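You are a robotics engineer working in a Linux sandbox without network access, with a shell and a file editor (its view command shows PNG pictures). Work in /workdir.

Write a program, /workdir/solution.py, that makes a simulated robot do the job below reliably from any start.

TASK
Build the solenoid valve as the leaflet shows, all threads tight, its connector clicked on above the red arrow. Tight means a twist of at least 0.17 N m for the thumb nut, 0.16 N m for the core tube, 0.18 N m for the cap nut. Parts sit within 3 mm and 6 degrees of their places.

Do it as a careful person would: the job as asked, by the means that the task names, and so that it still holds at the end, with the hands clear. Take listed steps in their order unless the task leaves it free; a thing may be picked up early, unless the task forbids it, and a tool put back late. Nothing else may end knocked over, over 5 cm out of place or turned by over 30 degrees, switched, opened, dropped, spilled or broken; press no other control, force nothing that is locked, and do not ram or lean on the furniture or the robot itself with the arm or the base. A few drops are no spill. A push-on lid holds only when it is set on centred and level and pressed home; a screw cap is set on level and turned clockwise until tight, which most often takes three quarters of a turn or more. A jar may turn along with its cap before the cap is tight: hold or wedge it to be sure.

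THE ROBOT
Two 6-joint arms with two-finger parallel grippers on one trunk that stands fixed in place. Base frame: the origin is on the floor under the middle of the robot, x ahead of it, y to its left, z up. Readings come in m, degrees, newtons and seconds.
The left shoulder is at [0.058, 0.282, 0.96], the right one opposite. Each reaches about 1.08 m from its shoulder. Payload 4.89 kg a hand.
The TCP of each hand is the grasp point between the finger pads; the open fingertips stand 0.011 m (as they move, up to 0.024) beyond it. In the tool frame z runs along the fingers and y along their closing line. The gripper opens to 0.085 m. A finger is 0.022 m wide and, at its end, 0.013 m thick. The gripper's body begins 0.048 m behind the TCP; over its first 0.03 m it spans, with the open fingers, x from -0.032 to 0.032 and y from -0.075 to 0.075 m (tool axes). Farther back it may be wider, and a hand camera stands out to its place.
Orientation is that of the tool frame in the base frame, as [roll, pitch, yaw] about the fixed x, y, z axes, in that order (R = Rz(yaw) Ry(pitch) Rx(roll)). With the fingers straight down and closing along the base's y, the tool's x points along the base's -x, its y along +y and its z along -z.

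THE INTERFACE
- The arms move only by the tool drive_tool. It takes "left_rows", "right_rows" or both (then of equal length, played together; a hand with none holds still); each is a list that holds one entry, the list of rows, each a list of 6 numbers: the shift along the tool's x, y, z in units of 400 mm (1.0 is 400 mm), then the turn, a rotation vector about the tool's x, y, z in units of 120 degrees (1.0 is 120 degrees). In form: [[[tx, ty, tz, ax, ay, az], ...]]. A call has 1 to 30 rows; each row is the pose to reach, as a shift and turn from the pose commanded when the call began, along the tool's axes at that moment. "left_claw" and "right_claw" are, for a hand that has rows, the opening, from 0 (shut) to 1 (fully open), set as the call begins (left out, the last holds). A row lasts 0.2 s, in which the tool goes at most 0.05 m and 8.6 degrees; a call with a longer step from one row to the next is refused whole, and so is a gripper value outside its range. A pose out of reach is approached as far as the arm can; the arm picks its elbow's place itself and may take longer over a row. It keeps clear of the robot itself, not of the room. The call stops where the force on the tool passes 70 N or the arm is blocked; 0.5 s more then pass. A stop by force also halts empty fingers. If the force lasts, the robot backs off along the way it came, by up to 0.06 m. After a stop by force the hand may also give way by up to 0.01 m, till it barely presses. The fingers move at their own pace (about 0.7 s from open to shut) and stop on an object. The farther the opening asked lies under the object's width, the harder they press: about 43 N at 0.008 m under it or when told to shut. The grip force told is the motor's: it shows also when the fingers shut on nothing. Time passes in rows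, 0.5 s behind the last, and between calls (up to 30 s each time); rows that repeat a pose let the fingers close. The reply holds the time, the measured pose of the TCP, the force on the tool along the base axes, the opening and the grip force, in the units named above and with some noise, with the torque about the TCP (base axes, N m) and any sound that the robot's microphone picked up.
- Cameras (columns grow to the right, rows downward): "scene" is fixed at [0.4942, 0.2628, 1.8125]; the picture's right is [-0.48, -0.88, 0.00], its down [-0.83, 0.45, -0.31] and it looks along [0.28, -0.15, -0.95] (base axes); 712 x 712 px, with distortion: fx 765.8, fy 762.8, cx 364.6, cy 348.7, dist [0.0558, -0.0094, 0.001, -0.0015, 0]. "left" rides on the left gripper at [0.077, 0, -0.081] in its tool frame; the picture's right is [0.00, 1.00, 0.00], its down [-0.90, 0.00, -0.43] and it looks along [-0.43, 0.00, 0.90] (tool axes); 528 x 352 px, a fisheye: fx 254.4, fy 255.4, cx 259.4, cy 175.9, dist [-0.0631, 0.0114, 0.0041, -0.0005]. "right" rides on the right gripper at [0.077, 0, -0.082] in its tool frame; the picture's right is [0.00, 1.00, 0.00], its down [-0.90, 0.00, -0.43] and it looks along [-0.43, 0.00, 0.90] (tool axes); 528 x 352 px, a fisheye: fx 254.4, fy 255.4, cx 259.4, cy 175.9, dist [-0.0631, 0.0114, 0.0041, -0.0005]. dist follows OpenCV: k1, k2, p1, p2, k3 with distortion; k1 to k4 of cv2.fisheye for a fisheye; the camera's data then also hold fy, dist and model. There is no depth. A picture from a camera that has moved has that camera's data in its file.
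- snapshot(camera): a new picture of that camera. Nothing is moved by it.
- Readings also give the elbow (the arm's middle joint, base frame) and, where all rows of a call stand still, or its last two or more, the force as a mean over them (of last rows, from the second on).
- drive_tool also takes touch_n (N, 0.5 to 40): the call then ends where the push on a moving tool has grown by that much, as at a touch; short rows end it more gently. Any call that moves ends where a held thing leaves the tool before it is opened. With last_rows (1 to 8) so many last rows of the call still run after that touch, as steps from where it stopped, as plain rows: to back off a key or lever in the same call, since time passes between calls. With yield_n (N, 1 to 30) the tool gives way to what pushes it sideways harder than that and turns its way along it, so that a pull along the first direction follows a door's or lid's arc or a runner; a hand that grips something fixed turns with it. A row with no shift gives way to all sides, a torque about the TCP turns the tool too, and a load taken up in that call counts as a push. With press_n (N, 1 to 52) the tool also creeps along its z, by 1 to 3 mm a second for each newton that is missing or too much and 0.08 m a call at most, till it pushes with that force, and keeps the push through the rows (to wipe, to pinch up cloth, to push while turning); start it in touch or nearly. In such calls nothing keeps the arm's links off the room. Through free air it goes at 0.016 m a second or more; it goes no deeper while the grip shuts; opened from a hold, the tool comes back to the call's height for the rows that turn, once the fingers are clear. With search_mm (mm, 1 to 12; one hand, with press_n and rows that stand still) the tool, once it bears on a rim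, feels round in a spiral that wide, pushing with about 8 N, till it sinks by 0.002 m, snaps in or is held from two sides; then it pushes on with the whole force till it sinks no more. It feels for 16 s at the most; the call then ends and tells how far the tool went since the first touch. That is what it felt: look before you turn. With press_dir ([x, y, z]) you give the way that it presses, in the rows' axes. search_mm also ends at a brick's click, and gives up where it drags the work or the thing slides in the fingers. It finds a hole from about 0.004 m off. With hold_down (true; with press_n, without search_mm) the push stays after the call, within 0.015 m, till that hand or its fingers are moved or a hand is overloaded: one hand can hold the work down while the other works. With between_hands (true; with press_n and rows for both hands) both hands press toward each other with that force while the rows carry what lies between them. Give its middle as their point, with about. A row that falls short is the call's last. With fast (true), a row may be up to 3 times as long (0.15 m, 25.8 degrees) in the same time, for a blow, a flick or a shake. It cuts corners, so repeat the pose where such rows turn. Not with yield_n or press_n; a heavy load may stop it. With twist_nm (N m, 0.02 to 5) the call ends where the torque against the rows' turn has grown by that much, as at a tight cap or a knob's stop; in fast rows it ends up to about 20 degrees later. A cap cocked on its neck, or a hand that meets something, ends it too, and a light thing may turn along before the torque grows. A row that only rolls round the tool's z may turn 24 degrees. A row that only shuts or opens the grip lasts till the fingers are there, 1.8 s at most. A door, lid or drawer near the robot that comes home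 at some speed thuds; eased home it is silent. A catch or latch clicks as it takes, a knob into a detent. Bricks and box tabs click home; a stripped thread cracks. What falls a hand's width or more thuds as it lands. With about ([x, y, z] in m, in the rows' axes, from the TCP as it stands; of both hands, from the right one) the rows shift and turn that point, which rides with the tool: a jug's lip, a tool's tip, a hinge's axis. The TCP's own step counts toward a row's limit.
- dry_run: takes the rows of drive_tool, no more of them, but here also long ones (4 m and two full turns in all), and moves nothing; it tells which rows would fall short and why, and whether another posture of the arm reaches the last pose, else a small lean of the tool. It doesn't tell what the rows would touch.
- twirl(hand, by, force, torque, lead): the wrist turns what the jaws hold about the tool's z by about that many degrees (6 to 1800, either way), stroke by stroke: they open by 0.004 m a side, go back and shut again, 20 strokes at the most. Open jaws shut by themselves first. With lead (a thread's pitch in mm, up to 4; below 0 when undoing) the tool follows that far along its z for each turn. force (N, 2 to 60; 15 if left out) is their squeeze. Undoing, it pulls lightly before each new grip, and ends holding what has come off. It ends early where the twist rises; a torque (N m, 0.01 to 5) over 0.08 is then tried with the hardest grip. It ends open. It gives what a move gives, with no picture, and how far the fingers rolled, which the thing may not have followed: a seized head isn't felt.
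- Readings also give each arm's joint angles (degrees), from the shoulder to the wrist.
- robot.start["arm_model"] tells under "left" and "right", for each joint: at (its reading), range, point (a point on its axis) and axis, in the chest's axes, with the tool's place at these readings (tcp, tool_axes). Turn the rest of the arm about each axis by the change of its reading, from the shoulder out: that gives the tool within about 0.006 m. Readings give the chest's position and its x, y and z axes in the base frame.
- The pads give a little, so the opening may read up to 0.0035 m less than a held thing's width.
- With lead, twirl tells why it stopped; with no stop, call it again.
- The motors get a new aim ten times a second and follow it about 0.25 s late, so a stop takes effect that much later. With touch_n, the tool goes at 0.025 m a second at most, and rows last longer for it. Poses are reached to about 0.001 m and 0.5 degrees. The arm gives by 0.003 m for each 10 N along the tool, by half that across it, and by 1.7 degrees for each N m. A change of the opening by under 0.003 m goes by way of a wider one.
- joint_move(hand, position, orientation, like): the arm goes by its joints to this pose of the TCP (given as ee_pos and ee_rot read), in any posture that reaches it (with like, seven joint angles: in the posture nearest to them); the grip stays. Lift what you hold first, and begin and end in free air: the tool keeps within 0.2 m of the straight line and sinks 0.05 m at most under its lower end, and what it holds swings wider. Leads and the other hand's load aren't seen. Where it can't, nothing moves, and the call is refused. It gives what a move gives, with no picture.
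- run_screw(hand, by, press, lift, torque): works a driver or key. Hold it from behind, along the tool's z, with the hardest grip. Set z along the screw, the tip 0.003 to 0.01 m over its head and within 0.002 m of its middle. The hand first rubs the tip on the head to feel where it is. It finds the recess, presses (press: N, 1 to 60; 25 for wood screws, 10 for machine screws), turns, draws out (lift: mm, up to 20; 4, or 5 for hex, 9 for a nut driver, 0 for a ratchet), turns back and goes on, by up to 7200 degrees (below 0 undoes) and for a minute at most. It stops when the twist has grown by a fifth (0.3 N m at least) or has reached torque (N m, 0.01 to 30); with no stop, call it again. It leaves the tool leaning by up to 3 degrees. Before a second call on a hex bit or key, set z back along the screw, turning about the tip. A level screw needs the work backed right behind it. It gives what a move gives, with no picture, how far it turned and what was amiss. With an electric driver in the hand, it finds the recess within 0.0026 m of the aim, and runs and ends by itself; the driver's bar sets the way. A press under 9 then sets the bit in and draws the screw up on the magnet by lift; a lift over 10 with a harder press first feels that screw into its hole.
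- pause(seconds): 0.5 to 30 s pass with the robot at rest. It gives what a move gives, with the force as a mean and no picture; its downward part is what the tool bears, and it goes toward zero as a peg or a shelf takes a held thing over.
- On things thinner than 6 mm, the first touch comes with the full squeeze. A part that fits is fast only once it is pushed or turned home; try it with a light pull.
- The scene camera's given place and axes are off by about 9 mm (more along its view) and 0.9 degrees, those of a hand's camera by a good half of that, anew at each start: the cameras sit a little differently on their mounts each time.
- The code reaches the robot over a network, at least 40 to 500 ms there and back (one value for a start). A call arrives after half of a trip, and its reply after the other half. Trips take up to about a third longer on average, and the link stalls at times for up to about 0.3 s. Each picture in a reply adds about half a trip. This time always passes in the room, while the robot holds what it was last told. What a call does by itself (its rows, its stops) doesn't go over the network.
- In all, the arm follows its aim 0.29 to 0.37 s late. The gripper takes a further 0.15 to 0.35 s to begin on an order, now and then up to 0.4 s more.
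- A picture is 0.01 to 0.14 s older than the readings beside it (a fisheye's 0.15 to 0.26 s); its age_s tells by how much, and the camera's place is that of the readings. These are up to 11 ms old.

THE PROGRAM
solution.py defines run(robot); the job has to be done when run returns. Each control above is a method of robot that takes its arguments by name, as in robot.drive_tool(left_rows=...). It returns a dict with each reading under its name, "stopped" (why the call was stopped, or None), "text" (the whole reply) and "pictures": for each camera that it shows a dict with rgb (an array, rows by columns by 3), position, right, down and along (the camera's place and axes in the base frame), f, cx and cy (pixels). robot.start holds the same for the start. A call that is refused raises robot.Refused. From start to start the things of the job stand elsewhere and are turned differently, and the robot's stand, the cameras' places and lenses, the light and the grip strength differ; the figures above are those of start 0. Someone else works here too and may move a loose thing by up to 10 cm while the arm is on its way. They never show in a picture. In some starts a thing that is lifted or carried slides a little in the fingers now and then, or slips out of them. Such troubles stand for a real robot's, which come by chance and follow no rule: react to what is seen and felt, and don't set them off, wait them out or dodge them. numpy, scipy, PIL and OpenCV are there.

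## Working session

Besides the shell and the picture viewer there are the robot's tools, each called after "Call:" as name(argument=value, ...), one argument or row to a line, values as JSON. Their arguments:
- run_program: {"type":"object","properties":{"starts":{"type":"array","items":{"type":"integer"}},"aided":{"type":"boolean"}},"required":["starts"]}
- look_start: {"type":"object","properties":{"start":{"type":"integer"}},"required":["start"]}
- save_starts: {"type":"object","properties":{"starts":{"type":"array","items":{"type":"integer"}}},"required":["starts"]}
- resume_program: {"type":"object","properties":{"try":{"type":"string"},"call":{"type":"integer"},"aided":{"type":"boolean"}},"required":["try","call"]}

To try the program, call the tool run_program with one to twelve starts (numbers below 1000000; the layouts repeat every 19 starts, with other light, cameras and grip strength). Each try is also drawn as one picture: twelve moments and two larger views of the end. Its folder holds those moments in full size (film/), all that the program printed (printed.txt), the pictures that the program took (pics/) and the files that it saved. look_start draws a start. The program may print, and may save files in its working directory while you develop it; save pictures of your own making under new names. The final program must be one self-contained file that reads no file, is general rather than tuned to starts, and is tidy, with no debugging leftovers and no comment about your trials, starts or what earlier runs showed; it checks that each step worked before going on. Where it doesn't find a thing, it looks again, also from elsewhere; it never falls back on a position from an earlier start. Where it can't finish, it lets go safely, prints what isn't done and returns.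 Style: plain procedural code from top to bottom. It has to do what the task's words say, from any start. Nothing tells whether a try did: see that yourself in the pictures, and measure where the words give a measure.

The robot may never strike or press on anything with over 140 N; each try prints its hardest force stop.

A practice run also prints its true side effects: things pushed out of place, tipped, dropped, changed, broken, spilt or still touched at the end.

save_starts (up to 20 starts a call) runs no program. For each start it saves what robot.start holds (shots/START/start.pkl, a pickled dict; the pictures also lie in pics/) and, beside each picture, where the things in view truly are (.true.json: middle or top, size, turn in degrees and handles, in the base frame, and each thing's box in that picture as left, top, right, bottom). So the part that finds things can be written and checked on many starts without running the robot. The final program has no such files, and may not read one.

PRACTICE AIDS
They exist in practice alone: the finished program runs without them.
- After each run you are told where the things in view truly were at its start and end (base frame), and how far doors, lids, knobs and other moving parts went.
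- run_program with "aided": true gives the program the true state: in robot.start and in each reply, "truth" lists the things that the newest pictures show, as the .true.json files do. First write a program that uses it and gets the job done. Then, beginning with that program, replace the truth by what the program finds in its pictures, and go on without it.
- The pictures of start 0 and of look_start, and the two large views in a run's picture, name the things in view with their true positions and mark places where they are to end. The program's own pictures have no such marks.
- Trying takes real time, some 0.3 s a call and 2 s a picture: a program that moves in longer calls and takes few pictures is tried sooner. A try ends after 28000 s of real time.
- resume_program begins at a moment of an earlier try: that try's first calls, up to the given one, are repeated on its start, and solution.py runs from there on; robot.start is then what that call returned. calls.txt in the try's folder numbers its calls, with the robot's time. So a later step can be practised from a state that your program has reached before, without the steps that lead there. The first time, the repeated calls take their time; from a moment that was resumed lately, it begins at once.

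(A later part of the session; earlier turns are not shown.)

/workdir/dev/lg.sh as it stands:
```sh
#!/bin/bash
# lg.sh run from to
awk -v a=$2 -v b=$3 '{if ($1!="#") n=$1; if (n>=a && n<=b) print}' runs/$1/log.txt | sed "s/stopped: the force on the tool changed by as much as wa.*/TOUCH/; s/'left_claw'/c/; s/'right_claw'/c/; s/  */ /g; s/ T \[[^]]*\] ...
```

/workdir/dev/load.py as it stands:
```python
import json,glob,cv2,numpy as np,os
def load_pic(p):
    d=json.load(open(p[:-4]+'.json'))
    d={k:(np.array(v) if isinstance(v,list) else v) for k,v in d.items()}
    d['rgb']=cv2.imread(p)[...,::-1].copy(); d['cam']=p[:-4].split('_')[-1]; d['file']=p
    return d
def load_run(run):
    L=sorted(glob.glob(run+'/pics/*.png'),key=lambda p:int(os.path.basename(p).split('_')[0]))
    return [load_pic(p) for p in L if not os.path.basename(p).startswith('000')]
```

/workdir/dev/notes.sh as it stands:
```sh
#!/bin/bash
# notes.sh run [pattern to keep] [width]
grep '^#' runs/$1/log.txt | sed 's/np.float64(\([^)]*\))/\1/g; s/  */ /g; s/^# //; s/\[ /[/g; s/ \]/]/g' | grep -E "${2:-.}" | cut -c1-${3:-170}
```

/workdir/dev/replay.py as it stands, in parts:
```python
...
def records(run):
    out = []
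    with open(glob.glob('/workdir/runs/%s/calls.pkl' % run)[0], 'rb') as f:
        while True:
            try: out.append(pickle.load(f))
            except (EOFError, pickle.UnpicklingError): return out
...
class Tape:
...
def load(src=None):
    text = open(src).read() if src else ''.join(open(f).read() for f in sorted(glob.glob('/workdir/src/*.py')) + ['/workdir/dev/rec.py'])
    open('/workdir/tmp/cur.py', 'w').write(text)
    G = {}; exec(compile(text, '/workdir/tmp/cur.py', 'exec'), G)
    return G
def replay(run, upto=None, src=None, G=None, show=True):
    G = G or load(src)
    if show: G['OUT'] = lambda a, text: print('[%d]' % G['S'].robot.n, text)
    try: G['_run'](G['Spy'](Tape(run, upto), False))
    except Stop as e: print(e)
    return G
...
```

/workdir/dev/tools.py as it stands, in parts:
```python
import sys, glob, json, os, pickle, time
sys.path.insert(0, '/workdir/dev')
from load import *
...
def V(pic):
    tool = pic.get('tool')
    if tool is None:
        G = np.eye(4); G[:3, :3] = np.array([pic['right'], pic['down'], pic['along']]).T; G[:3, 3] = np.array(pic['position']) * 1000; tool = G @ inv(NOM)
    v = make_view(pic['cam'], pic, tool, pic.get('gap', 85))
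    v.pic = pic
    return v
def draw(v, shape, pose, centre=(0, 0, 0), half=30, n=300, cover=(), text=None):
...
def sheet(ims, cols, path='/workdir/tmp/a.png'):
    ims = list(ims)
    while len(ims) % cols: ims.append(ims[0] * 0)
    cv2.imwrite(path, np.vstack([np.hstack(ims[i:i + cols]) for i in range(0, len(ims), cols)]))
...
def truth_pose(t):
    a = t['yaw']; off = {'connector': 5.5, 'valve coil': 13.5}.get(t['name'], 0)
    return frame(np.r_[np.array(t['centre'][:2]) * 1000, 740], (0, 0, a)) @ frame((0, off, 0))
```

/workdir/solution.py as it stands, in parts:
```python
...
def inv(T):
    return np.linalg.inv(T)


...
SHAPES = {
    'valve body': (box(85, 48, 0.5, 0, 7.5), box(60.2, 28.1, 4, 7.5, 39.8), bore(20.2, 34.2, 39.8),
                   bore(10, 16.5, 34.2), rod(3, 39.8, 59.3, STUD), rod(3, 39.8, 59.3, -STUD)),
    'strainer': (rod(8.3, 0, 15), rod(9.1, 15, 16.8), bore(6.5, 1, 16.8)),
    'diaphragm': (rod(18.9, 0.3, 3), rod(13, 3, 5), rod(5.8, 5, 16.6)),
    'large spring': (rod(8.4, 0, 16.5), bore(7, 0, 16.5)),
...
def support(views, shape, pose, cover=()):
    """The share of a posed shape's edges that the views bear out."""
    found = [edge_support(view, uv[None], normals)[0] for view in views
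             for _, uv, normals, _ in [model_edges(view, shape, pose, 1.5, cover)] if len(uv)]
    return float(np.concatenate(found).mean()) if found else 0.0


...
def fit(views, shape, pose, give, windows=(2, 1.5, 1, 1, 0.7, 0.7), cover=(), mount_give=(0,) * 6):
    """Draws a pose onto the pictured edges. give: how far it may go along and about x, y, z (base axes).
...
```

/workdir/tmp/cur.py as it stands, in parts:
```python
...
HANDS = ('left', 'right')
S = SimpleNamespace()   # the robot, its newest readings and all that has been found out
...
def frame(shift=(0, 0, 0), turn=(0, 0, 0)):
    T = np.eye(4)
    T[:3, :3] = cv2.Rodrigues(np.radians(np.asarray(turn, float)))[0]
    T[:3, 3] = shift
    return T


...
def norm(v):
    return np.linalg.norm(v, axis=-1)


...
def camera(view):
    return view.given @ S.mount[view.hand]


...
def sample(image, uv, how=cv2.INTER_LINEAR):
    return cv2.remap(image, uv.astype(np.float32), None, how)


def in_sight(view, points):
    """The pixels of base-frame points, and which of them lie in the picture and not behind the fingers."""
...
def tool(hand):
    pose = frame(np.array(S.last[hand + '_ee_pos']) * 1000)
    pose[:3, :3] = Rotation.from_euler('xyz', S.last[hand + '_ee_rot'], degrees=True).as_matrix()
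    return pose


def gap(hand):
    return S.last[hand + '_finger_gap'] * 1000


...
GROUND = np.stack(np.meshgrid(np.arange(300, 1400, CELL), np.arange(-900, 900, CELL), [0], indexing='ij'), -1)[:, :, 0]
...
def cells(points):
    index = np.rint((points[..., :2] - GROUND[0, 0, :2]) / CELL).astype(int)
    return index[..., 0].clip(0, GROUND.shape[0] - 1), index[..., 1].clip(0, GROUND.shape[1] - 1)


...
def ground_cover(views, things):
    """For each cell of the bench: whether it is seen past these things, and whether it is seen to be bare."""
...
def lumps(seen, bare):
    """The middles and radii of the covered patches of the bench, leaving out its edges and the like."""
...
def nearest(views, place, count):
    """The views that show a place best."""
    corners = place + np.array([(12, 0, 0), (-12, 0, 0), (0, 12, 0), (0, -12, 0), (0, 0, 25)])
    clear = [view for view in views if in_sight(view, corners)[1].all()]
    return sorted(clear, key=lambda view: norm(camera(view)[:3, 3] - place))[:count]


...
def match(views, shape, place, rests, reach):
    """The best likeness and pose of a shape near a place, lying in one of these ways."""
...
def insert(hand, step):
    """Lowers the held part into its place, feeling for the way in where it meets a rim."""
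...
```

```bash
cd /workdir && pkill -f mock.py; dev/notes.sh 015_start0 | grep -v ' seen ' | tail -n +131 | grep -E 'TROUBLE|found|held' | head -8; for k in 2 13 16; do echo "== $k"; dev/notes.sh 015_start$k 'wall|calibr|TROUBLE|drag|sighted|down|searched|inspected|restage' 190 | head -24; done
```

```text
[474 1644s] found coil [717.93 -32.71 739.15] 53.2 0 <true [718. -32. 740.] yaw 53 tilt 0>
[477 1654s] TROUBLE coil the fingers met something at the coil 
[520 1779s] found coil [717.94 -32.63 739.15] 53.4 0 <true [718. -32. 740.] yaw 53 tilt 0>
[522 1789s] TROUBLE coil the fingers met something at the coil 
[565 1913s] found coil [718.13 -32.45 739.15] 53.2 0 <true [718. -32. 740.] yaw 53 tilt 0>
[567 1922s] TROUBLE coil the fingers met something at the coil 
[610 2045s] found coil [718.14 -32.79 739.15] 53.6 0 <true [718. -32. 740.] yaw 53 tilt 0>
[613 2056s] TROUBLE coil the fingers met something at the coil 
== 2
[3 5s] wall -704.5 0.72 0.18 
[50 106s] calibrated left [766.56 -104.81 739.2] 86.18 [0.52 -1.63 1.67] [0.72, 0.68, 0.69, 0.68, 0.7, 0.71, 0.75, 0.7] <true [766. -104. 740.] yaw -94 tilt 0>
[67 144s] calibrated right [765.64 -104.37 743.57] 85.97 [-1.5 6.09 6.8] [0.43, 0.77, 0.76, 0.75, 0.7, 0.72, 0.75, 0.76] <true [766. -104. 740.] yaw -94 tilt 0>
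[67 144s] sighted left [766.57 -104.81 739.2] -93.82 0.7 <true [766. -104. 740.] yaw -94 tilt 0>
[80 202s] down strainer aimed [0.28 0.07] at [1.18 0.37] over stop 4.9 [0.1 -0.1 1.3] 
[81 210s] searched [-2.02 2.1] over stop 1.5 [-0.28 0.45 6.45] stopped in row 12 (left hand): it sank and bears again, or is held from two sides; the commanded pose is now the measured one 
[82 218s] searched [-2.14 -0.04] over stop 1.5 [-0.94 0.27 6.9] stopped in row 12 (left hand): it sank and bears again, or is held from two sides; the commanded pose is now the measured one 
[91 229s] down strainer aimed [-0.3 0.12] at [-0.3 -0.18] over stop -2.7 [0.5 -0.3 0.7] 
[97 238s] inspected strainer [-0.42 -2.09 2.49] tilt 3.2 yaw -0.0 [0.26 0.24 0.28 0.22 0.13 0.03] <true [765. -103. 763.] yaw -154 tilt 37>
[97 238s] sighted right [765.59 -104.37 743.57] -94.03 0.7 <true [766. -104. 740.] yaw -94 tilt 0>
[114 273s] down diaphragm aimed [0.3 0.08] at [-0.1 -0.52] over stop 0.0 [-0.6 0.5 1.1] 
[120 281s] inspected diaphragm [0.94 -0.94 1.63] tilt 1.8 yaw -0.0 [0.81 0.75 0.71 0.48 0.19 0.13] <true [766. -105. 774.] yaw 107 tilt 0>
[120 281s] TROUBLE large spring no way to take hold of the large spring 
[151 345s] TROUBLE large spring no way to take hold of the large spring 
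[182 437s] TROUBLE large spring no way to take hold of the large spring 
[212 524s] TROUBLE large spring no way to take hold of the large spring 
[243 613s] TROUBLE large spring no way to take hold of the large spring 
== 13
[3 6s] wall -554.5 0.63 0.18 
[34 78s] TROUBLE strainer no free way for the left hand 
[80 172s] calibrated left [883.29 -17.46 739.41] 179.04 [-0.96 -7.42 3.89] [0.73, 0.71, 0.72, 0.71, 0.68, 0.72, 0.78, 0.72] <true [883. -17. 740.] yaw 179 tilt 0>
[97 214s] calibrated right [883.56 -16.26 731.94] 179.01 [3.42 3.82 11.76] [0.24, 0.72, 0.73, 0.77, 0.71, 0.78, 0.77, 0.74] <true [883. -17. 740.] yaw 179 tilt 0>
[97 214s] TROUBLE strainer the pictures of the valve body disagree 
[145 323s] calibrated left [883.02 -17.84 732.56] 178.38 [0.82 -10.98 10.] [0.43, 0.74, 0.73, 0.73, 0.66, 0.73, 0.75, 0.71] <true [883. -17. 740.] yaw 179 tilt 0>
[162 364s] calibrated right [883.61 -16.39 739.88] 178.83 [3.37 6.91 4.71] [0.72, 0.73, 0.74, 0.77, 0.72, 0.78, 0.74, 0.74] <true [883. -17. 740.] yaw 179 tilt 0>
[162 364s] drag right 46 180 -24 [881.83 -16.87 771.19 178.82 -15.] 
[162 364s] sighted right [883.61 -16.38 739.88] 178.83 0.74 <true [883. -17. 740.] yaw 179 tilt 0>
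[177 431s] sighted right [841.62 -18.26 739.88] 156.78 0.74 <true [841. -19. 740.] yaw 157 tilt 0>
[177 431s] drag left 10 140 0 [841.54 -18.36 772.29 -23.22 0.] 
[186 458s] sighted left [841.18 -18.95 732.56] 156.26 0.73 <true [841. -19. 740.] yaw 157 tilt 0>
[200 491s] sighted left [838.2 -15.94 732.56] 156.44 0.69 <true [838. -16. 740.] yaw 157 tilt 0>
[200 491s] TROUBLE strainer no way to take hold of the strainer 
[230 549s] TROUBLE strainer no way to take hold of the strainer 
[261 638s] TROUBLE strainer the red arrow is not to be seen 
== 16
[3 6s] wall -698.5 0.7 0.14 
[50 106s] calibrated left [716.2 -52.23 739.12] -142.3 [-1.17 -0.7 1.44] [0.76, 0.74, 0.75, 0.71, 0.66, 0.69, 0.76, 0.76] <true [716. -51. 740.] yaw 38 tilt 0>
[67 145s] calibrated right [715.75 -51.27 741.27] -141.89 [-1.38 6.55 1.64] [0.72, 0.66, 0.7, 0.73, 0.67, 0.71, 0.72, 0.7] <true [716. -51. 740.] yaw 38 tilt 0>
[97 214s] sighted right [715.76 -51.26 741.27] 38.12 0.7 <true [716. -51. 740.] yaw 38 tilt 0>
[101 250s] TROUBLE strainer the strainer is not where it seemed to be 
[132 314s] plan strainer restage right [924.36 -15.89 776.96 -140. -15.] [842.3 41.93 776.96 -140. -15.] 
[137 355s] plan strainer restage right [922.13 -14.28 778.04 30. 15.] [842.6 41.5 776.96 30. 15.] 
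[144 375s] set down strainer 1.34 
[145 377s] sighted left [716.21 -52.24 739.12] 37.71 0.73 <true [716. -51. 740.] yaw 38 tilt 0>
[151 391s] TROUBLE strainer the thumb nut is not where it was 
[211 515s] TROUBLE strainer no way to take hold of the strainer 
[302 742s] TROUBLE strainer the red arrow is not to be seen 
[363 904s] TROUBLE strainer no way to take hold of the strainer 
```

```bash
cd /workdir && dev/notes.sh 015_start2 'seen' | head -32;  dev/notes.sh 015_start16 'seen' | head -15; dev/notes.sh 015_start13 'seen' | head -15; grep -o 'cpu [0-9.]*' runs/015_start0/log.txt | awk '{s+=$2; n++} END {print s, n}'
```

```text
[33 62s] seen valve body 0.54 [766.51 -103.75 740.] 85 0 <true [766. -104. 740.] yaw -94 tilt 0>
[67 144s] seen valve body 0.53 [765.11 -104.06 741.38] 87 0 <true [766. -104. 740.] yaw -94 tilt 0>
[67 144s] seen diaphragm 0.82 [888.04 -87.09 741.38] 0 0 <true [888. -87. 740.] yaw 88 tilt 0>
[67 144s] seen coil ring 0.76 [818.28 -326.02 741.38] 0 0 <true [819. -326. 740.] yaw -141 tilt 0>
[67 144s] seen bonnet 0.7 [750.94 77.9 741.38] 86 0 <true [750. 79. 740.] yaw 86 tilt 0>
[67 144s] seen cap nut 0.66 [627.26 -194.82 741.38] 0 0 <true [629. -194. 740.] yaw 88 tilt 0>
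[67 144s] seen strainer 0.64 [636.58 162.03 741.38] 0 0 <true [636. 163. 740.] yaw -155 tilt 0>
[67 144s] seen plunger 0.59 [1054.87 -389.88 741.38] 0 0 
[67 144s] seen coil 0.58 [745.86 -265.03 741.38] -77 0 <true [746. -266. 740.] yaw -76 tilt 0>
[67 144s] seen core tube 0.56 [676.06 -342.86 741.38] 0 0 <true [677. -342. 740.] yaw -54 tilt 0>
[67 144s] seen thumb nut 0.51 [659.85 -77.41 741.38] 0 0 <true [660. -76. 740.] yaw 164 tilt 0>
[67 144s] seen connector 0.5 [773.25 -434.53 741.38] -122 0 <true [774. -435. 740.] yaw -122 tilt 0>
[67 144s] seen thumb nut 0.48 [817.66 256.35 741.38] 0 0 <true [817. 257. 740.] yaw -74 tilt 0>
[67 144s] seen small spring 0.35 [670.3 39.38 741.38] 0 0 <true [670. 39. 740.] yaw 169 tilt 0>
[67 144s] seen large spring 0.3 [603.96 -662.86 741.38] 0 0 <true [672. -162. 740.] yaw -35 tilt 0>
[151 345s] seen valve body 0.59 [766.14 -103.92 741.38] 86 0 <true [766. -104. 740.] yaw -94 tilt 0>
[151 345s] seen bonnet 0.66 [751.19 78.16 741.38] 86 0 <true [750. 79. 740.] yaw 86 tilt 0>
[151 345s] seen cap nut 0.64 [628.45 -193.25 741.38] 0 0 <true [629. -194. 740.] yaw 88 tilt 0>
[151 345s] seen coil ring 0.6 [818.42 -325.69 741.38] 0 0 <true [819. -326. 740.] yaw -141 tilt 0>
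[151 345s] seen thumb nut 0.54 [658.85 -75.73 741.38] 0 0 <true [660. -76. 740.] yaw 164 tilt 0>
[151 345s] seen coil 0.53 [1148.94 -509.11 741.38] 68 0 <true [746. -266. 740.] yaw -76 tilt 0>
[151 345s] seen plunger 0.5 [1054.23 -388.56 741.38] 0 0 <true [1052. -388. 740.] yaw -118 tilt 0>
[151 345s] seen connector 0.47 [772.98 -434.55 741.38] -121 0 <true [774. -435. 740.] yaw -122 tilt 0>
[151 345s] seen large spring 0.63 [609.32 -597.65 749.78] 0 90 <true [672. -162. 740.] yaw -35 tilt 0>
[151 345s] seen thumb nut 0.43 [818.23 257.38 741.38] 0 0 <true [817. 257. 740.] yaw -74 tilt 0>
[151 345s] seen core tube 0.38 [677.04 -341.09 741.38] 0 0 <true [677. -342. 740.] yaw -54 tilt 0>
[151 345s] seen small spring 0.37 [648.16 -242.9 747.28] -78 90 <true [670. 39. 740.] yaw 169 tilt 0>
[182 437s] seen valve body 0.65 [765.05 -104.48 741.38] -94 0 <true [766. -104. 740.] yaw -94 tilt 0>
[182 437s] seen bonnet 0.76 [750.88 77.89 741.38] 86 0 <true [750. 79. 740.] yaw 86 tilt 0>
[182 437s] seen coil ring 0.73 [818.24 -327.23 741.38] 0 0 <true [819. -326. 740.] yaw -141 tilt 0>
[182 437s] seen plunger 0.66 [1054.12 -391.33 741.38] 0 0 
[182 437s] seen cap nut 0.62 [628.02 -193.27 741.38] 0 0 <true [629. -194. 740.] yaw 88 tilt 0>
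[33 65s] seen valve body 0.59 [715.24 -53.21 740.] -142 0 <true [716. -51. 740.] yaw 38 tilt 0>
[97 214s] seen valve body 0.65 [716.02 -52.22 740.2] -142 0 <true [716. -51. 740.] yaw 38 tilt 0>
[97 214s] seen coil ring 0.73 [757.94 -531.05 740.2] 0 0 <true [759. -531. 740.] yaw 94 tilt 0>
[97 214s] seen diaphragm 0.71 [902.4 147.53 740.2] 0 0 <true [903. 148. 740.] yaw -88 tilt 0>
[97 214s] seen bonnet 0.67 [744.88 230.27 740.2] -88 0 <true [745. 232. 740.] yaw 92 tilt 0>
[97 214s] seen cap nut 0.61 [781.07 -245.76 740.2] 0 0 <true [782. -246. 740.] yaw 54 tilt 0>
[97 214s] seen coil 0.53 [856.26 -584.01 740.2] 94 0 <true [857. -584. 740.] yaw 93 tilt 0>
[97 214s] seen core tube 0.51 [849.67 -173.41 740.2] 0 0 <true [851. -174. 740.] yaw 159 tilt 0>
[97 214s] seen plunger 0.51 [838.05 -318.55 740.2] 0 0 <true [838. -319. 740.] yaw 170 tilt 0>
[97 214s] seen thumb nut 0.39 [677.75 291.66 740.2] 0 0 <true [678. 294. 740.] yaw 44 tilt 0>
[97 214s] seen connector 0.39 [914.28 -284.43 740.2] -10 0 <true [914. -286. 740.] yaw -11 tilt 0>
[97 214s] seen small spring 0.37 [733.26 -213.81 740.2] 0 0 <true [733. -214. 740.] yaw 128 tilt 0>
[97 214s] seen large spring 0.35 [922.48 -18.63 740.2] 0 0 <true [820. 129. 740.] yaw -47 tilt 0>
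[97 214s] seen thumb nut 0.33 [876.23 -101.13 740.2] 0 0 <true [877. -102. 740.] yaw -36 tilt 0>
[97 214s] seen strainer 0.32 [600.91 -595.49 740.2] 0 0 <true [920. -16. 740.] yaw 90 tilt 0>
[33 63s] seen valve body 0.44 [1258.79 -373.04 740.] 16 0 <true [883. -17. 740.] yaw 179 tilt 0>
[63 131s] seen valve body 0.54 [896.98 -13.86 740.] 179 0 <true [883. -17. 740.] yaw 179 tilt 0>
[128 281s] seen valve body 0.64 [883.45 -17.03 740.] 179 0 <true [883. -17. 740.] yaw 179 tilt 0>
[162 364s] seen valve body 0.54 [883.83 -16.91 736.22] 179 0 <true [883. -17. 740.] yaw 179 tilt 0>
[162 364s] seen coil ring 0.76 [686.81 -43.43 736.22] 0 0 <true [687. -43. 740.] yaw 145 tilt 0>
[162 364s] seen cap nut 0.7 [703.31 -193.31 736.22] 0 0 <true [704. -194. 740.] yaw 135 tilt 0>
[162 364s] seen diaphragm 0.66 [697.8 239.32 736.22] 0 0 <true [698. 239. 740.] yaw 140 tilt 0>
[162 364s] seen bonnet 0.6 [878.5 401.84 736.22] 42 0 <true [879. 403. 740.] yaw 42 tilt 0>
[162 364s] seen coil 0.53 [875.19 -266.21 736.22] -55 0 <true [873. -266. 740.] yaw -55 tilt 0>
[162 364s] seen thumb nut 0.53 [702.77 46.16 736.22] 0 0 <true [703. 47. 740.] yaw -40 tilt 0>
[162 364s] seen plunger 0.51 [797.62 -122.68 736.22] 0 0 <true [798. -124. 740.] yaw -122 tilt 0>
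[162 364s] seen large spring 0.46 [892.95 241.6 736.22] 0 0 <true [836. 151. 740.] yaw 49 tilt 0>
[162 364s] seen strainer 0.49 [661.85 -448.31 744.51] 177 87 <true [894. 244. 740.] yaw 36 tilt 0>
[162 364s] seen core tube 0.43 [865.86 -109.04 736.22] 0 0 <true [865. -110. 740.] yaw -137 tilt 0>
[162 364s] seen connector 0.4 [704.11 -137.76 766.5] -180 143 <true [892. -189. 740.] yaw 60 tilt 0>
627.9 39
```

```bash
cd /workdir && cat > dev/surv.py <<'EOF'
"""Pulls the sweeps out of recorded tries."""
import sys; sys.path.insert(0,'/workdir/dev')
from tools import *
import replay, re
def note(*a): pass
def snaps(run):
    R = replay.records(run); out = {}; last = R[0][2]
    for i, (n, k, r) in enumerate(R):
        if n == 'snapshot':
            h = k['camera']; S.last = last
            out[i] = dict(r['pictures'][h], cam=h, tool=tool(h), gap=gap(h), truth=r.get('truth'), n=i)
        elif 't' in r: last = r
    return out
def view(p):
    p = dict(p); p['rgb'] = cv2.imdecode(p['rgb'], 1); return V(p)
def notes(run, word):
    return [(int(m.group(1)), m.group(2)) for m in (re.match(r'# \[(\d+) \d+s\] (.*)', l) for l in open('/workdir/runs/%s/log.txt' % run)) if m and m.group(2).startswith(word)]
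def bird(views):
    ground = np.float32(GROUND + (0, 0, S.table)); tot = np.zeros(GROUND.shape[:2] + (3,)); w = 1e-6
    for v in views:
        uv, ok = in_sight(v, ground); ray = camera(v)[:3, 3] - ground; k = ok * (ray[..., 2] / norm(ray)) ** 12
        tot += sample(v.rgb, uv) * k[..., None]; w = w + k
    return np.uint8(tot / w[..., None])[..., ::-1]
EOF
cat > tmp/d.py <<'EOF'
import sys; sys.path.insert(0,'/workdir/dev')
from surv import *
ims=[]
for run in ('015_start2','015_start16'):
    G=replay.replay(run,66,show=False); vars(S).update(vars(G['S'])); P=snaps(run)
    views=[view(p) for n,p in P.items() if 3<n<=33]
    seen,bare=ground_cover(views,[]); a=bird(views).copy(); b=a.copy(); b[seen&~bare]=(0,0,255); b[~seen]=0
    for pl,r in lumps(seen,bare): i,j=cells(pl); cv2.circle(b,(int(j),int(i)),int(r/2)+2,(0,255,255),1)
    for v in views: i,j=cells(camera(v)[:3,3]); cv2.circle(a,(int(j),int(i)),3,(255,0,255),-1)
    ims+= [x[100:500,60:800][::-1,::-1] for x in (a,b)]
sheet(ims,2)
EOF
python3 tmp/d.py
```

```text
end of tape at 67
end of tape at 67
```

View /workdir/tmp/a.png

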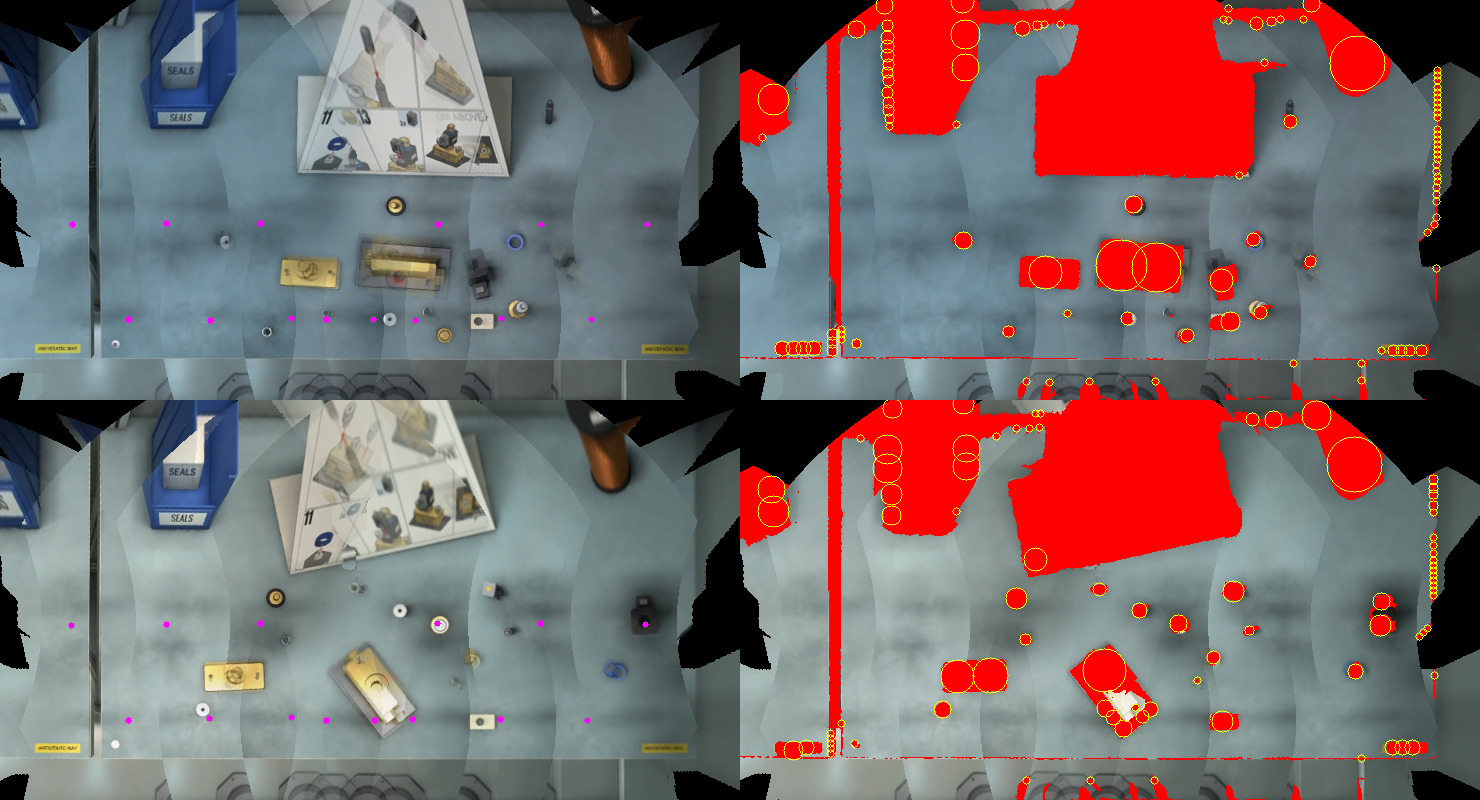

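```bash
cd /workdir && cat > tmp/d.py <<'EOF'
import sys; sys.path.insert(0,'/workdir/dev')
from surv import *
ims=[]
for run,lo,hi in (('015_start2',3,33),('015_start16',3,33),('015_start13',98,128),('015_start0',3,33)):
    S.wall=float(notes(run,'wall')[0][1].split()[1])-55
    for h in HANDS:
        t=[t for n,t in notes(run,'calibrated '+h)][-1 if h=='right' else 0]
        S.mount[h]=frame(np.array(re.findall(r'\[([^\]]*)\]',t)[1].split(),float))
    P=snaps(run); views=[view(p) for n,p in P.items() if lo<n<=hi]
    T=json.load(open('/workdir/shots/%d/pics/000_scene.true.json'%int(run.split('start')[1])))['things']
    for name in ('strainer','large spring','small spring'):
        pose=truth_pose([t for t in T if nm(t)==name][0]); ch=nearest(views,pose[:3,3],3)
        for v in (ch+ch+ch)[:3]:
            ims.append(draw(v,None,pose,(0,0,8),24,130,text=name[:8]+' %.0f'%norm(camera(v)[:3,3]-pose[:3,3])))
            v2=SimpleNamespace(**vars(v)); v2.rgb=np.dstack([v.mat*120.]*3).astype(np.float32)+np.dstack([norm(v.field)*130,norm(v.field)*0,norm(v.field)*0]).astype(np.float32)
            ims.append(draw(v2,None,pose,(0,0,8),24,130))
sheet(ims,12)
EOF
python3 tmp/d.py
```

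```text
(no output)
```

View /workdir/tmp/a.png

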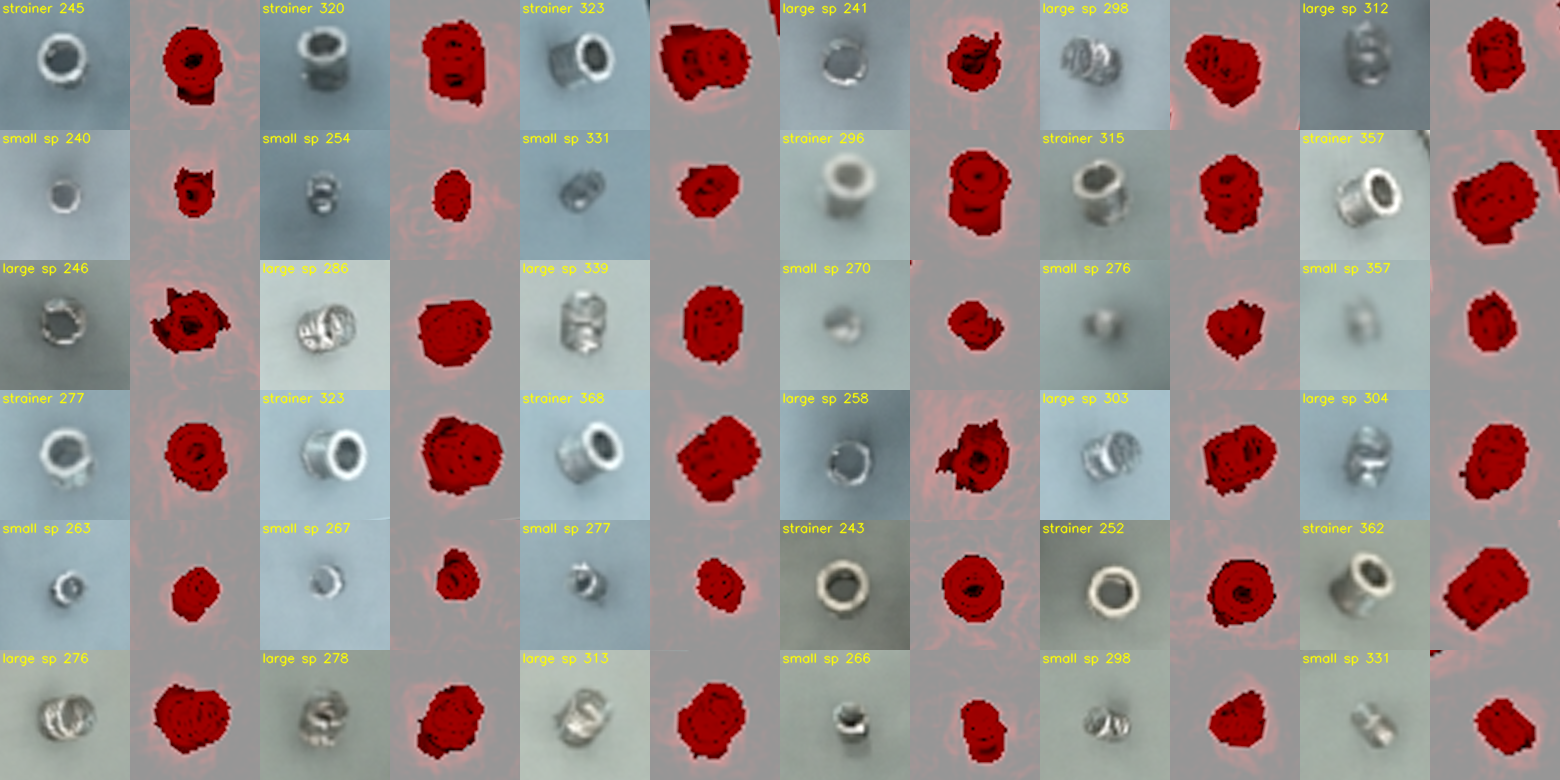

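```bash
cd /workdir && dev/lg.sh 015_start2 73 93 210; dev/lg.sh 015_start0 388 394 260
```

```text
73 189.0 l {c: 0.325} 5 [ 1.5 -1. 14. -0. -0. -0.2] -> [636.3 162.1 781.3] [180.0, 0.0, -179.7] F [0.37, 0.08, -0.1] g 27.3 0.0 
74 190.3 l {'touch_n': 5} 3 [ 0. -0. 7.4 0. 0. 0. ] -> [635.8 162.7 773.4] [179.9, 0.0, -179.7] F [-0.1, 0.0, -0.1] g 27.3 0.0 
75 191.9 l {c: 0.089} 3 [0. 0. 0. 0. 0. 0.] -> [635.9 162.7 773.5] [179.9, 0.0, -179.7] F [-0.1, -0.24, 0.35] g 18.2 22.9 
# [75 192s] held strainer [-0.29 0. 34.3 ] 18.2 22.9 
76 197.3 l 23 [-129.3 -268.1 -53.3 0.1 -0. 0.3] -> [ 764.8 -104.8 827.9] [-179.6, 0.1, 179.8] F [-0.4, 0.3, 0.3] g 18.2 22.9 
77 197.3 snap l 
# [77 197s] hold strainer slid -0.5 yaw 0.0 sup 0.45 0.48 <true [ 765. -105. 794.] yaw -155 tilt 1>
# [77 197s] valve [-0.15 0.33] yaw 0.04 sup 0.70 
78 198.9 l 3 [-1.4 0.2 0. 0. 0. 0. ] -> [ 767. -104.5 827.8] [-179.6, 0.1, 179.8] F [0.0, -0.1, -0.2] g 18.2 22.2 
79 200.8 l {'touch_n': 4} 6 [ 0. 0.1 17.1 0. 0. 0. ] -> [ 766.5 -104.5 810.1] [-179.6, 0.1, 179.8] F [0.7, 0.9, 0.4] g 18.2 23.4 
80 202.1 l {'touch_n': 4} 5 [0. 0.1 9.8 0. 0. 0. ] -> [ 767.4 -104.2 807.7] [-179.6, 0.1, 179.8] F [0.1, -0.1, 1.3] g 18.2 23.4 stopped in row 4 (left hand): the force on the tool changed by as much as was aske
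# [80 202s] down strainer aimed [0.28 0.07] at [1.18 0.37] over stop 4.9 [ 0.1 -0.1 1.3] 
81 210.3 l {'press_n': 7, 'search_mm': 2.5} 12 [0. 0. 0. 0. 0. 0.] -> [ 764.2 -102.9 804.3] [179.7, 0.1, -179.5] F [-0.28, 0.45, 6.45] g 18.2 22.7 the left tool went since the first touch: [-0.003, 0.0012, -0.0
# [81 210s] searched [-2.02 2.1 ] over stop 1.5 [-0.28 0.45 6.45] stopped in row 12 (left hand): it sank and bears again, or is held from two sides; the commanded pose is now the measured one 
82 217.8 l {'press_n': 7, 'search_mm': 2.5} 12 [0. 0. 0. 0. 0. 0.] -> [ 764.2 -105.1 804.3] [179.6, -0.1, -178.8] F [-0.94, 0.27, 6.9] g 17.5 23.1 the left tool went since the first touch: [0.0, -0.0021, 0.0001
# [82 218s] searched [-2.14 -0.04] over stop 1.5 [-0.94 0.27 6.9 ] stopped in row 12 (left hand): it sank and bears again, or is held from two sides; the commanded pose is now the measured one 
83 219.4 l 5 [ 0. 0.1 -15.4 0. 0. 0. ] -> [ 764.2 -104.9 819.7] [179.5, -0.2, -178.9] F [-0.5, -0.6, -0.5] g 17.5 23.3 
84 219.4 snap l 
# [84 219s] hold strainer slid 11.0 yaw 0.0 sup 0.34 0.46 <true [ 766. -105. 785.] yaw -156 tilt 7>
# [84 219s] valve [0.03 0.3 ] yaw 0.07 sup 0.73 
85 221.1 l 3 [-2.2 -0.3 -0. 0. 0. 0. ] -> [ 766.7 -104.8 819.6] [179.5, -0.2, -178.9] F [0.2, -0.1, 0.1] g 17.5 22.2 
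86 222.1 l {'touch_n': 4} 2 [ 0. 0. -2.1 0. 0. 0. ] -> [ 766.6 -104.6 821.3] [179.5, -0.2, -178.9] F [-0.4, 0.4, 0.9] g 17.5 22.7 
87 223.4 l 3 [ 0.1 -0.3 -0. 0. 0. 0. ] -> [ 766.6 -104.6 821.2] [179.5, -0.2, -178.9] F [-0.1, -0.1, 0.2] g 17.5 22.9 
88 224.7 l 3 [ 0.1 -0.3 -0. 0. 0. 0. ] -> [ 767. -106.1 821.3] [179.5, -0.2, -178.9] F [0.1, -0.2, -0.3] g 17.5 23.2 
89 226.0 l 3 [0.3 0.6 0. 0. 0. 0. ] -> [ 767.2 -105. 821.1] [179.5, -0.2, -178.9] F [-0.3, 1.5, 0.1] g 17.5 22.9 
90 227.2 l 3 [ 0.5 -0.1 0. 0. 0. 0. ] -> [ 766.1 -105. 821.7] [179.5, -0.2, -178.9] F [0.2, -0.1, 0.5] g 17.5 22.8 
91 228.9 l {'touch_n': 4} 5 [-0. -0.1 10.4 0. 0. 0. ] -> [ 766.1 -105.3 811.1] [179.5, -0.2, -178.9] F [0.5, -0.3, 0.7] g 17.5 22.2 
# [91 229s] down strainer aimed [-0.3 0.12] at [-0.3 -0.18] over stop -2.7 [ 0.5 -0.3 0.7] 
92 230.6 l {c: 0.32} 3 [0. 0. 0. 0. 0. 0.] -> [ 766.1 -105.3 811.2] [179.5, -0.2, -178.9] F [-0.11, -0.21, -0.2] g 26.9 0.0 
93 231.7 l 2 [ 0.1 0.1 -16.3 0. 0. 0. ] -> [ 766. -105. 827.1] [179.5, -0.2, -178.9] F [-0.1, 0.2, 0.2] g 26.9 0.0 
388 1298.2 r {'touch_n': 5} 3 [ 0. -0. 7.9 0. 0. 0. ] -> [ 887.1 -299.4 789.1] [179.8, 0.1, 20.0] F [-0.3, 0.2, 0.7] g 30.3 0.1 
389 1300.2 r {c: 0.115} 3 [0. 0. 0. 0. 0. 0.] -> [ 887.1 -299.4 789.1] [179.8, 0.1, 20.0] F [0.03, -0.01, 0.1] g 18.9 34.2 
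# [389 1300s] held core tube [ 0.25 0. 48.4 ] 18.9 34.2 
390 1305.9 r 24 [ 39.3 -304.2 -13.4 0.2 0.2 -30. ] -> [820.4 -2.4 806.9] [179.6, 0.0, 50.1] F [1.2, -3.6, 9.0] g 18.9 33.0 
# [390 1306s] TROUBLE core tube the right hand fell short of its aim 
391 1307.4 r 4 [ 0. 0.1 -12. 0. 0. 0. ] -> [819.7 -0.5 813.4] [180.0, 0.1, 50.1] F [0.1, 0.1, -1.4] g 18.9 33.1 
392 1313.2 r 23 [-191.2 238.3 12.3 0. -0. 0. ] -> [ 880.7 -298. 806.5] [-179.9, -0.2, 50.1] F [-1.3, 4.5, 10.2] g 18.9 33.2 
393 1314.3 r {'touch_n': 4} 8 [-0.1 0. 19.1 0. 0. 0. ] -> [ 880.6 -299.5 806.5] [179.9, -0.3, 50.2] F [1.0, -0.8, 1.7] g 18.9 32.6 stopped in row 3 (right hand): the force on the tool changed by as much as was asked; the commanded pose now lies on the row's li
# [393 1314s] set down core tube 18.11 
394 1315.9 r {c: 0.328} 3 [0. 0. 0. 0. 0. 0.] -> [ 879.6 -300.5 806.5] [179.9, -0.3, 50.2] F [0.09, 0.0, -0.26] g 28.0 0.1 
```

```bash
cd /workdir && cat > dev/peek.py <<'EOF'
"""peek.py run n n n ...: crops round the TCP of these snapshots"""
import sys; sys.path.insert(0,'/workdir/dev')
from surv import *
def peek(run, ns, half=45, ahead=25, n=380):
    P = snaps(run); out = []
    for k in ns:
        v = view(P[k]); out.append(draw(v, None, v.tool, (0, 0, ahead), half, n, text='%s %d' % (run, k)))
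    return out
if __name__ == '__main__':
    ims = []
    for a in sys.argv[1:]:
        run, ns = a.split(':'); ims += peek(run, map(int, ns.split(',')))
    sheet(ims, min(4, len(ims)))
EOF
grep snap runs/015_start2/log.txt | awk '$1>70 && $1<100 {printf "%s ",$1}'; grep snap runs/015_start0/log.txt | awk '$1>70 && $1<100 {printf "%s ",$1}'
```

```text
72 77 84 95 97 73 78 89 91 93 95 
```

```bash
cd /workdir && cat > dev/holds.py <<'EOF'
"""Collects the state at every note of some kind while replaying a try with the code it was run with."""
import sys; sys.path.insert(0,'/workdir/dev')
import replay, pickle, copy, os
def grab(run):
    G = replay.load('/workdir/runs/%s/solution.py' % run); S = G['S']; out = []
    def OUT(a, text):
        if a[0] in ('hold', 'held', 'found', 'inspected', 'calibrated', 'down', 'arrow', 'sighted'):
            out.append(dict(kind=a[0], n=S.robot.n, text=text, done=S.done, mount=copy.deepcopy(S.mount), level=dict(S.level), sighted=copy.deepcopy(S.sighted), wall=S.wall, table=S.table,
                            held=copy.deepcopy(S.held), valve=copy.deepcopy(S.valve), things=copy.deepcopy(S.things), tools={h: G['tool'](h) for h in G['HANDS']}))
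    G['OUT'] = OUT
    try: G['_run'](G['Spy'](replay.Tape(run, None), False))
    except replay.Stop as e: print(e)
    pickle.dump(out, open('/workdir/runs/%s/states.pkl' % run, 'wb'))
if __name__ == '__main__':
    for run in sys.argv[1:]: grab(run)
EOF
export OMP_NUM_THREADS=1; sed -i 's/replay.Tape(run, None)/replay.Tape(run, int(os.environ.get("UPTO", 0)))/' dev/holds.py; UPTO=478 python3 dev/holds.py 015_start0 & UPTO=121 python3 dev/holds.py 015_start2; wait
cat > tmp/d.py <<'EOF'
import sys; sys.path.insert(0,'/workdir/dev')
from surv import *
ims=[]
for run in ('015_start0','015_start2'):
    P=snaps(run); St=pickle.load(open('/workdir/runs/%s/states.pkl'%run,'rb')); it=None
    for s in St:
        if s['kind']=='held':
            name=' '.join(s['text'].split('[')[0].split()[1:]); it=[t for t in s['things'] if t.name==name and hasattr(t,'in_tool')][0].in_tool
        if s['kind']=='hold':
            S.mount=s['mount']; S.wall=s['wall']; v=view(P[s['n']]); part=s['held'][v.hand]; sh=SHAPES[part.name]
            meant=v.tool@it
            pose=fit([v],sh,meant,(0.7,0.7,1,0,0,0),(1.5,1,0.7,0.7))
            print(s['text'][:50], (inv(v.tool)@pose)[:3,3]-it[:3,3], 'in_tool',it[:3,3], round(support([v],sh,pose),2))
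            ims.append(draw(v,sh,meant,(0,0,8),30,300,text=part.name))
sheet(ims,5)
EOF
python3 tmp/d.py
```

```text
end of tape at 122
While setting down: the plunger is not in the fingers
end of tape at 479
hold strainer slid -1.1 yaw 0.0 sup 0.34 0.43 <tru [-0.16 -0.45 -0.79] in_tool [ 0.14  0.   35.85] 0.38
hold diaphragm slid -0.7 yaw 0.0 sup 0.65 0.67 <tr [-0.1  -0.1  -0.52] in_tool [-0.75  0.   31.04] 0.67
hold large spring slid -2.7 yaw 0.0 sup 0.16 0.37  [-0.1   0.17 -0.59] in_tool [-0.58  0.   27.35] 0.19
hold bonnet slid 5.7 yaw 2.1 sup 0.15 0.49 <true [ [ 1.23 -1.04  0.39] in_tool [ 0.01  0.   32.85] 0.4
hold thumb nut slid -0.1 yaw -0.0 sup 0.50 0.50 <t [-0.31 -0.09  0.23] in_tool [ 0.78  0.   35.44] 0.51
hold thumb nut slid -1.2 yaw 0.0 sup 0.46 0.56 <tr [-0.22 -0.37 -0.94] in_tool [ 0.17  0.   34.25] 0.57
hold plunger slid -0.7 yaw 0.0 sup 0.35 0.38 <true [-0.36 -0.13 -0.29] in_tool [-0.22  0.   36.24] 0.37
hold small spring slid -1.6 yaw 0.0 sup 0.30 0.49  [-0.35 -0.6  -0.27] in_tool [ 0.46  0.   26.15] 0.44
hold small spring slid 0.3 yaw 0.0 sup 0.45 0.46 < [-0.27 -0.53 -0.12] in_tool [ 0.46  0.   26.15] 0.42
hold core tube slid -1.1 yaw -0.0 sup 0.29 0.39 <t [-0.03  0.05 -0.98] in_tool [-0.25  0.   48.64] 0.4
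hold strainer slid -0.5 yaw 0.0 sup 0.45 0.48 <tru [-0.05 -0.05 -0.38] in_tool [-0.29  0.   34.3 ] 0.47
hold strainer slid 11.0 yaw 0.0 sup 0.34 0.46 <tru [-0.53 -0.4  -0.33] in_tool [-0.29  0.   34.3 ] 0.46
hold diaphragm slid -0.2 yaw 0.0 sup 0.74 0.74 <tr [ 0.11  0.   -0.32] in_tool [-0.3   0.   32.83] 0.73
```

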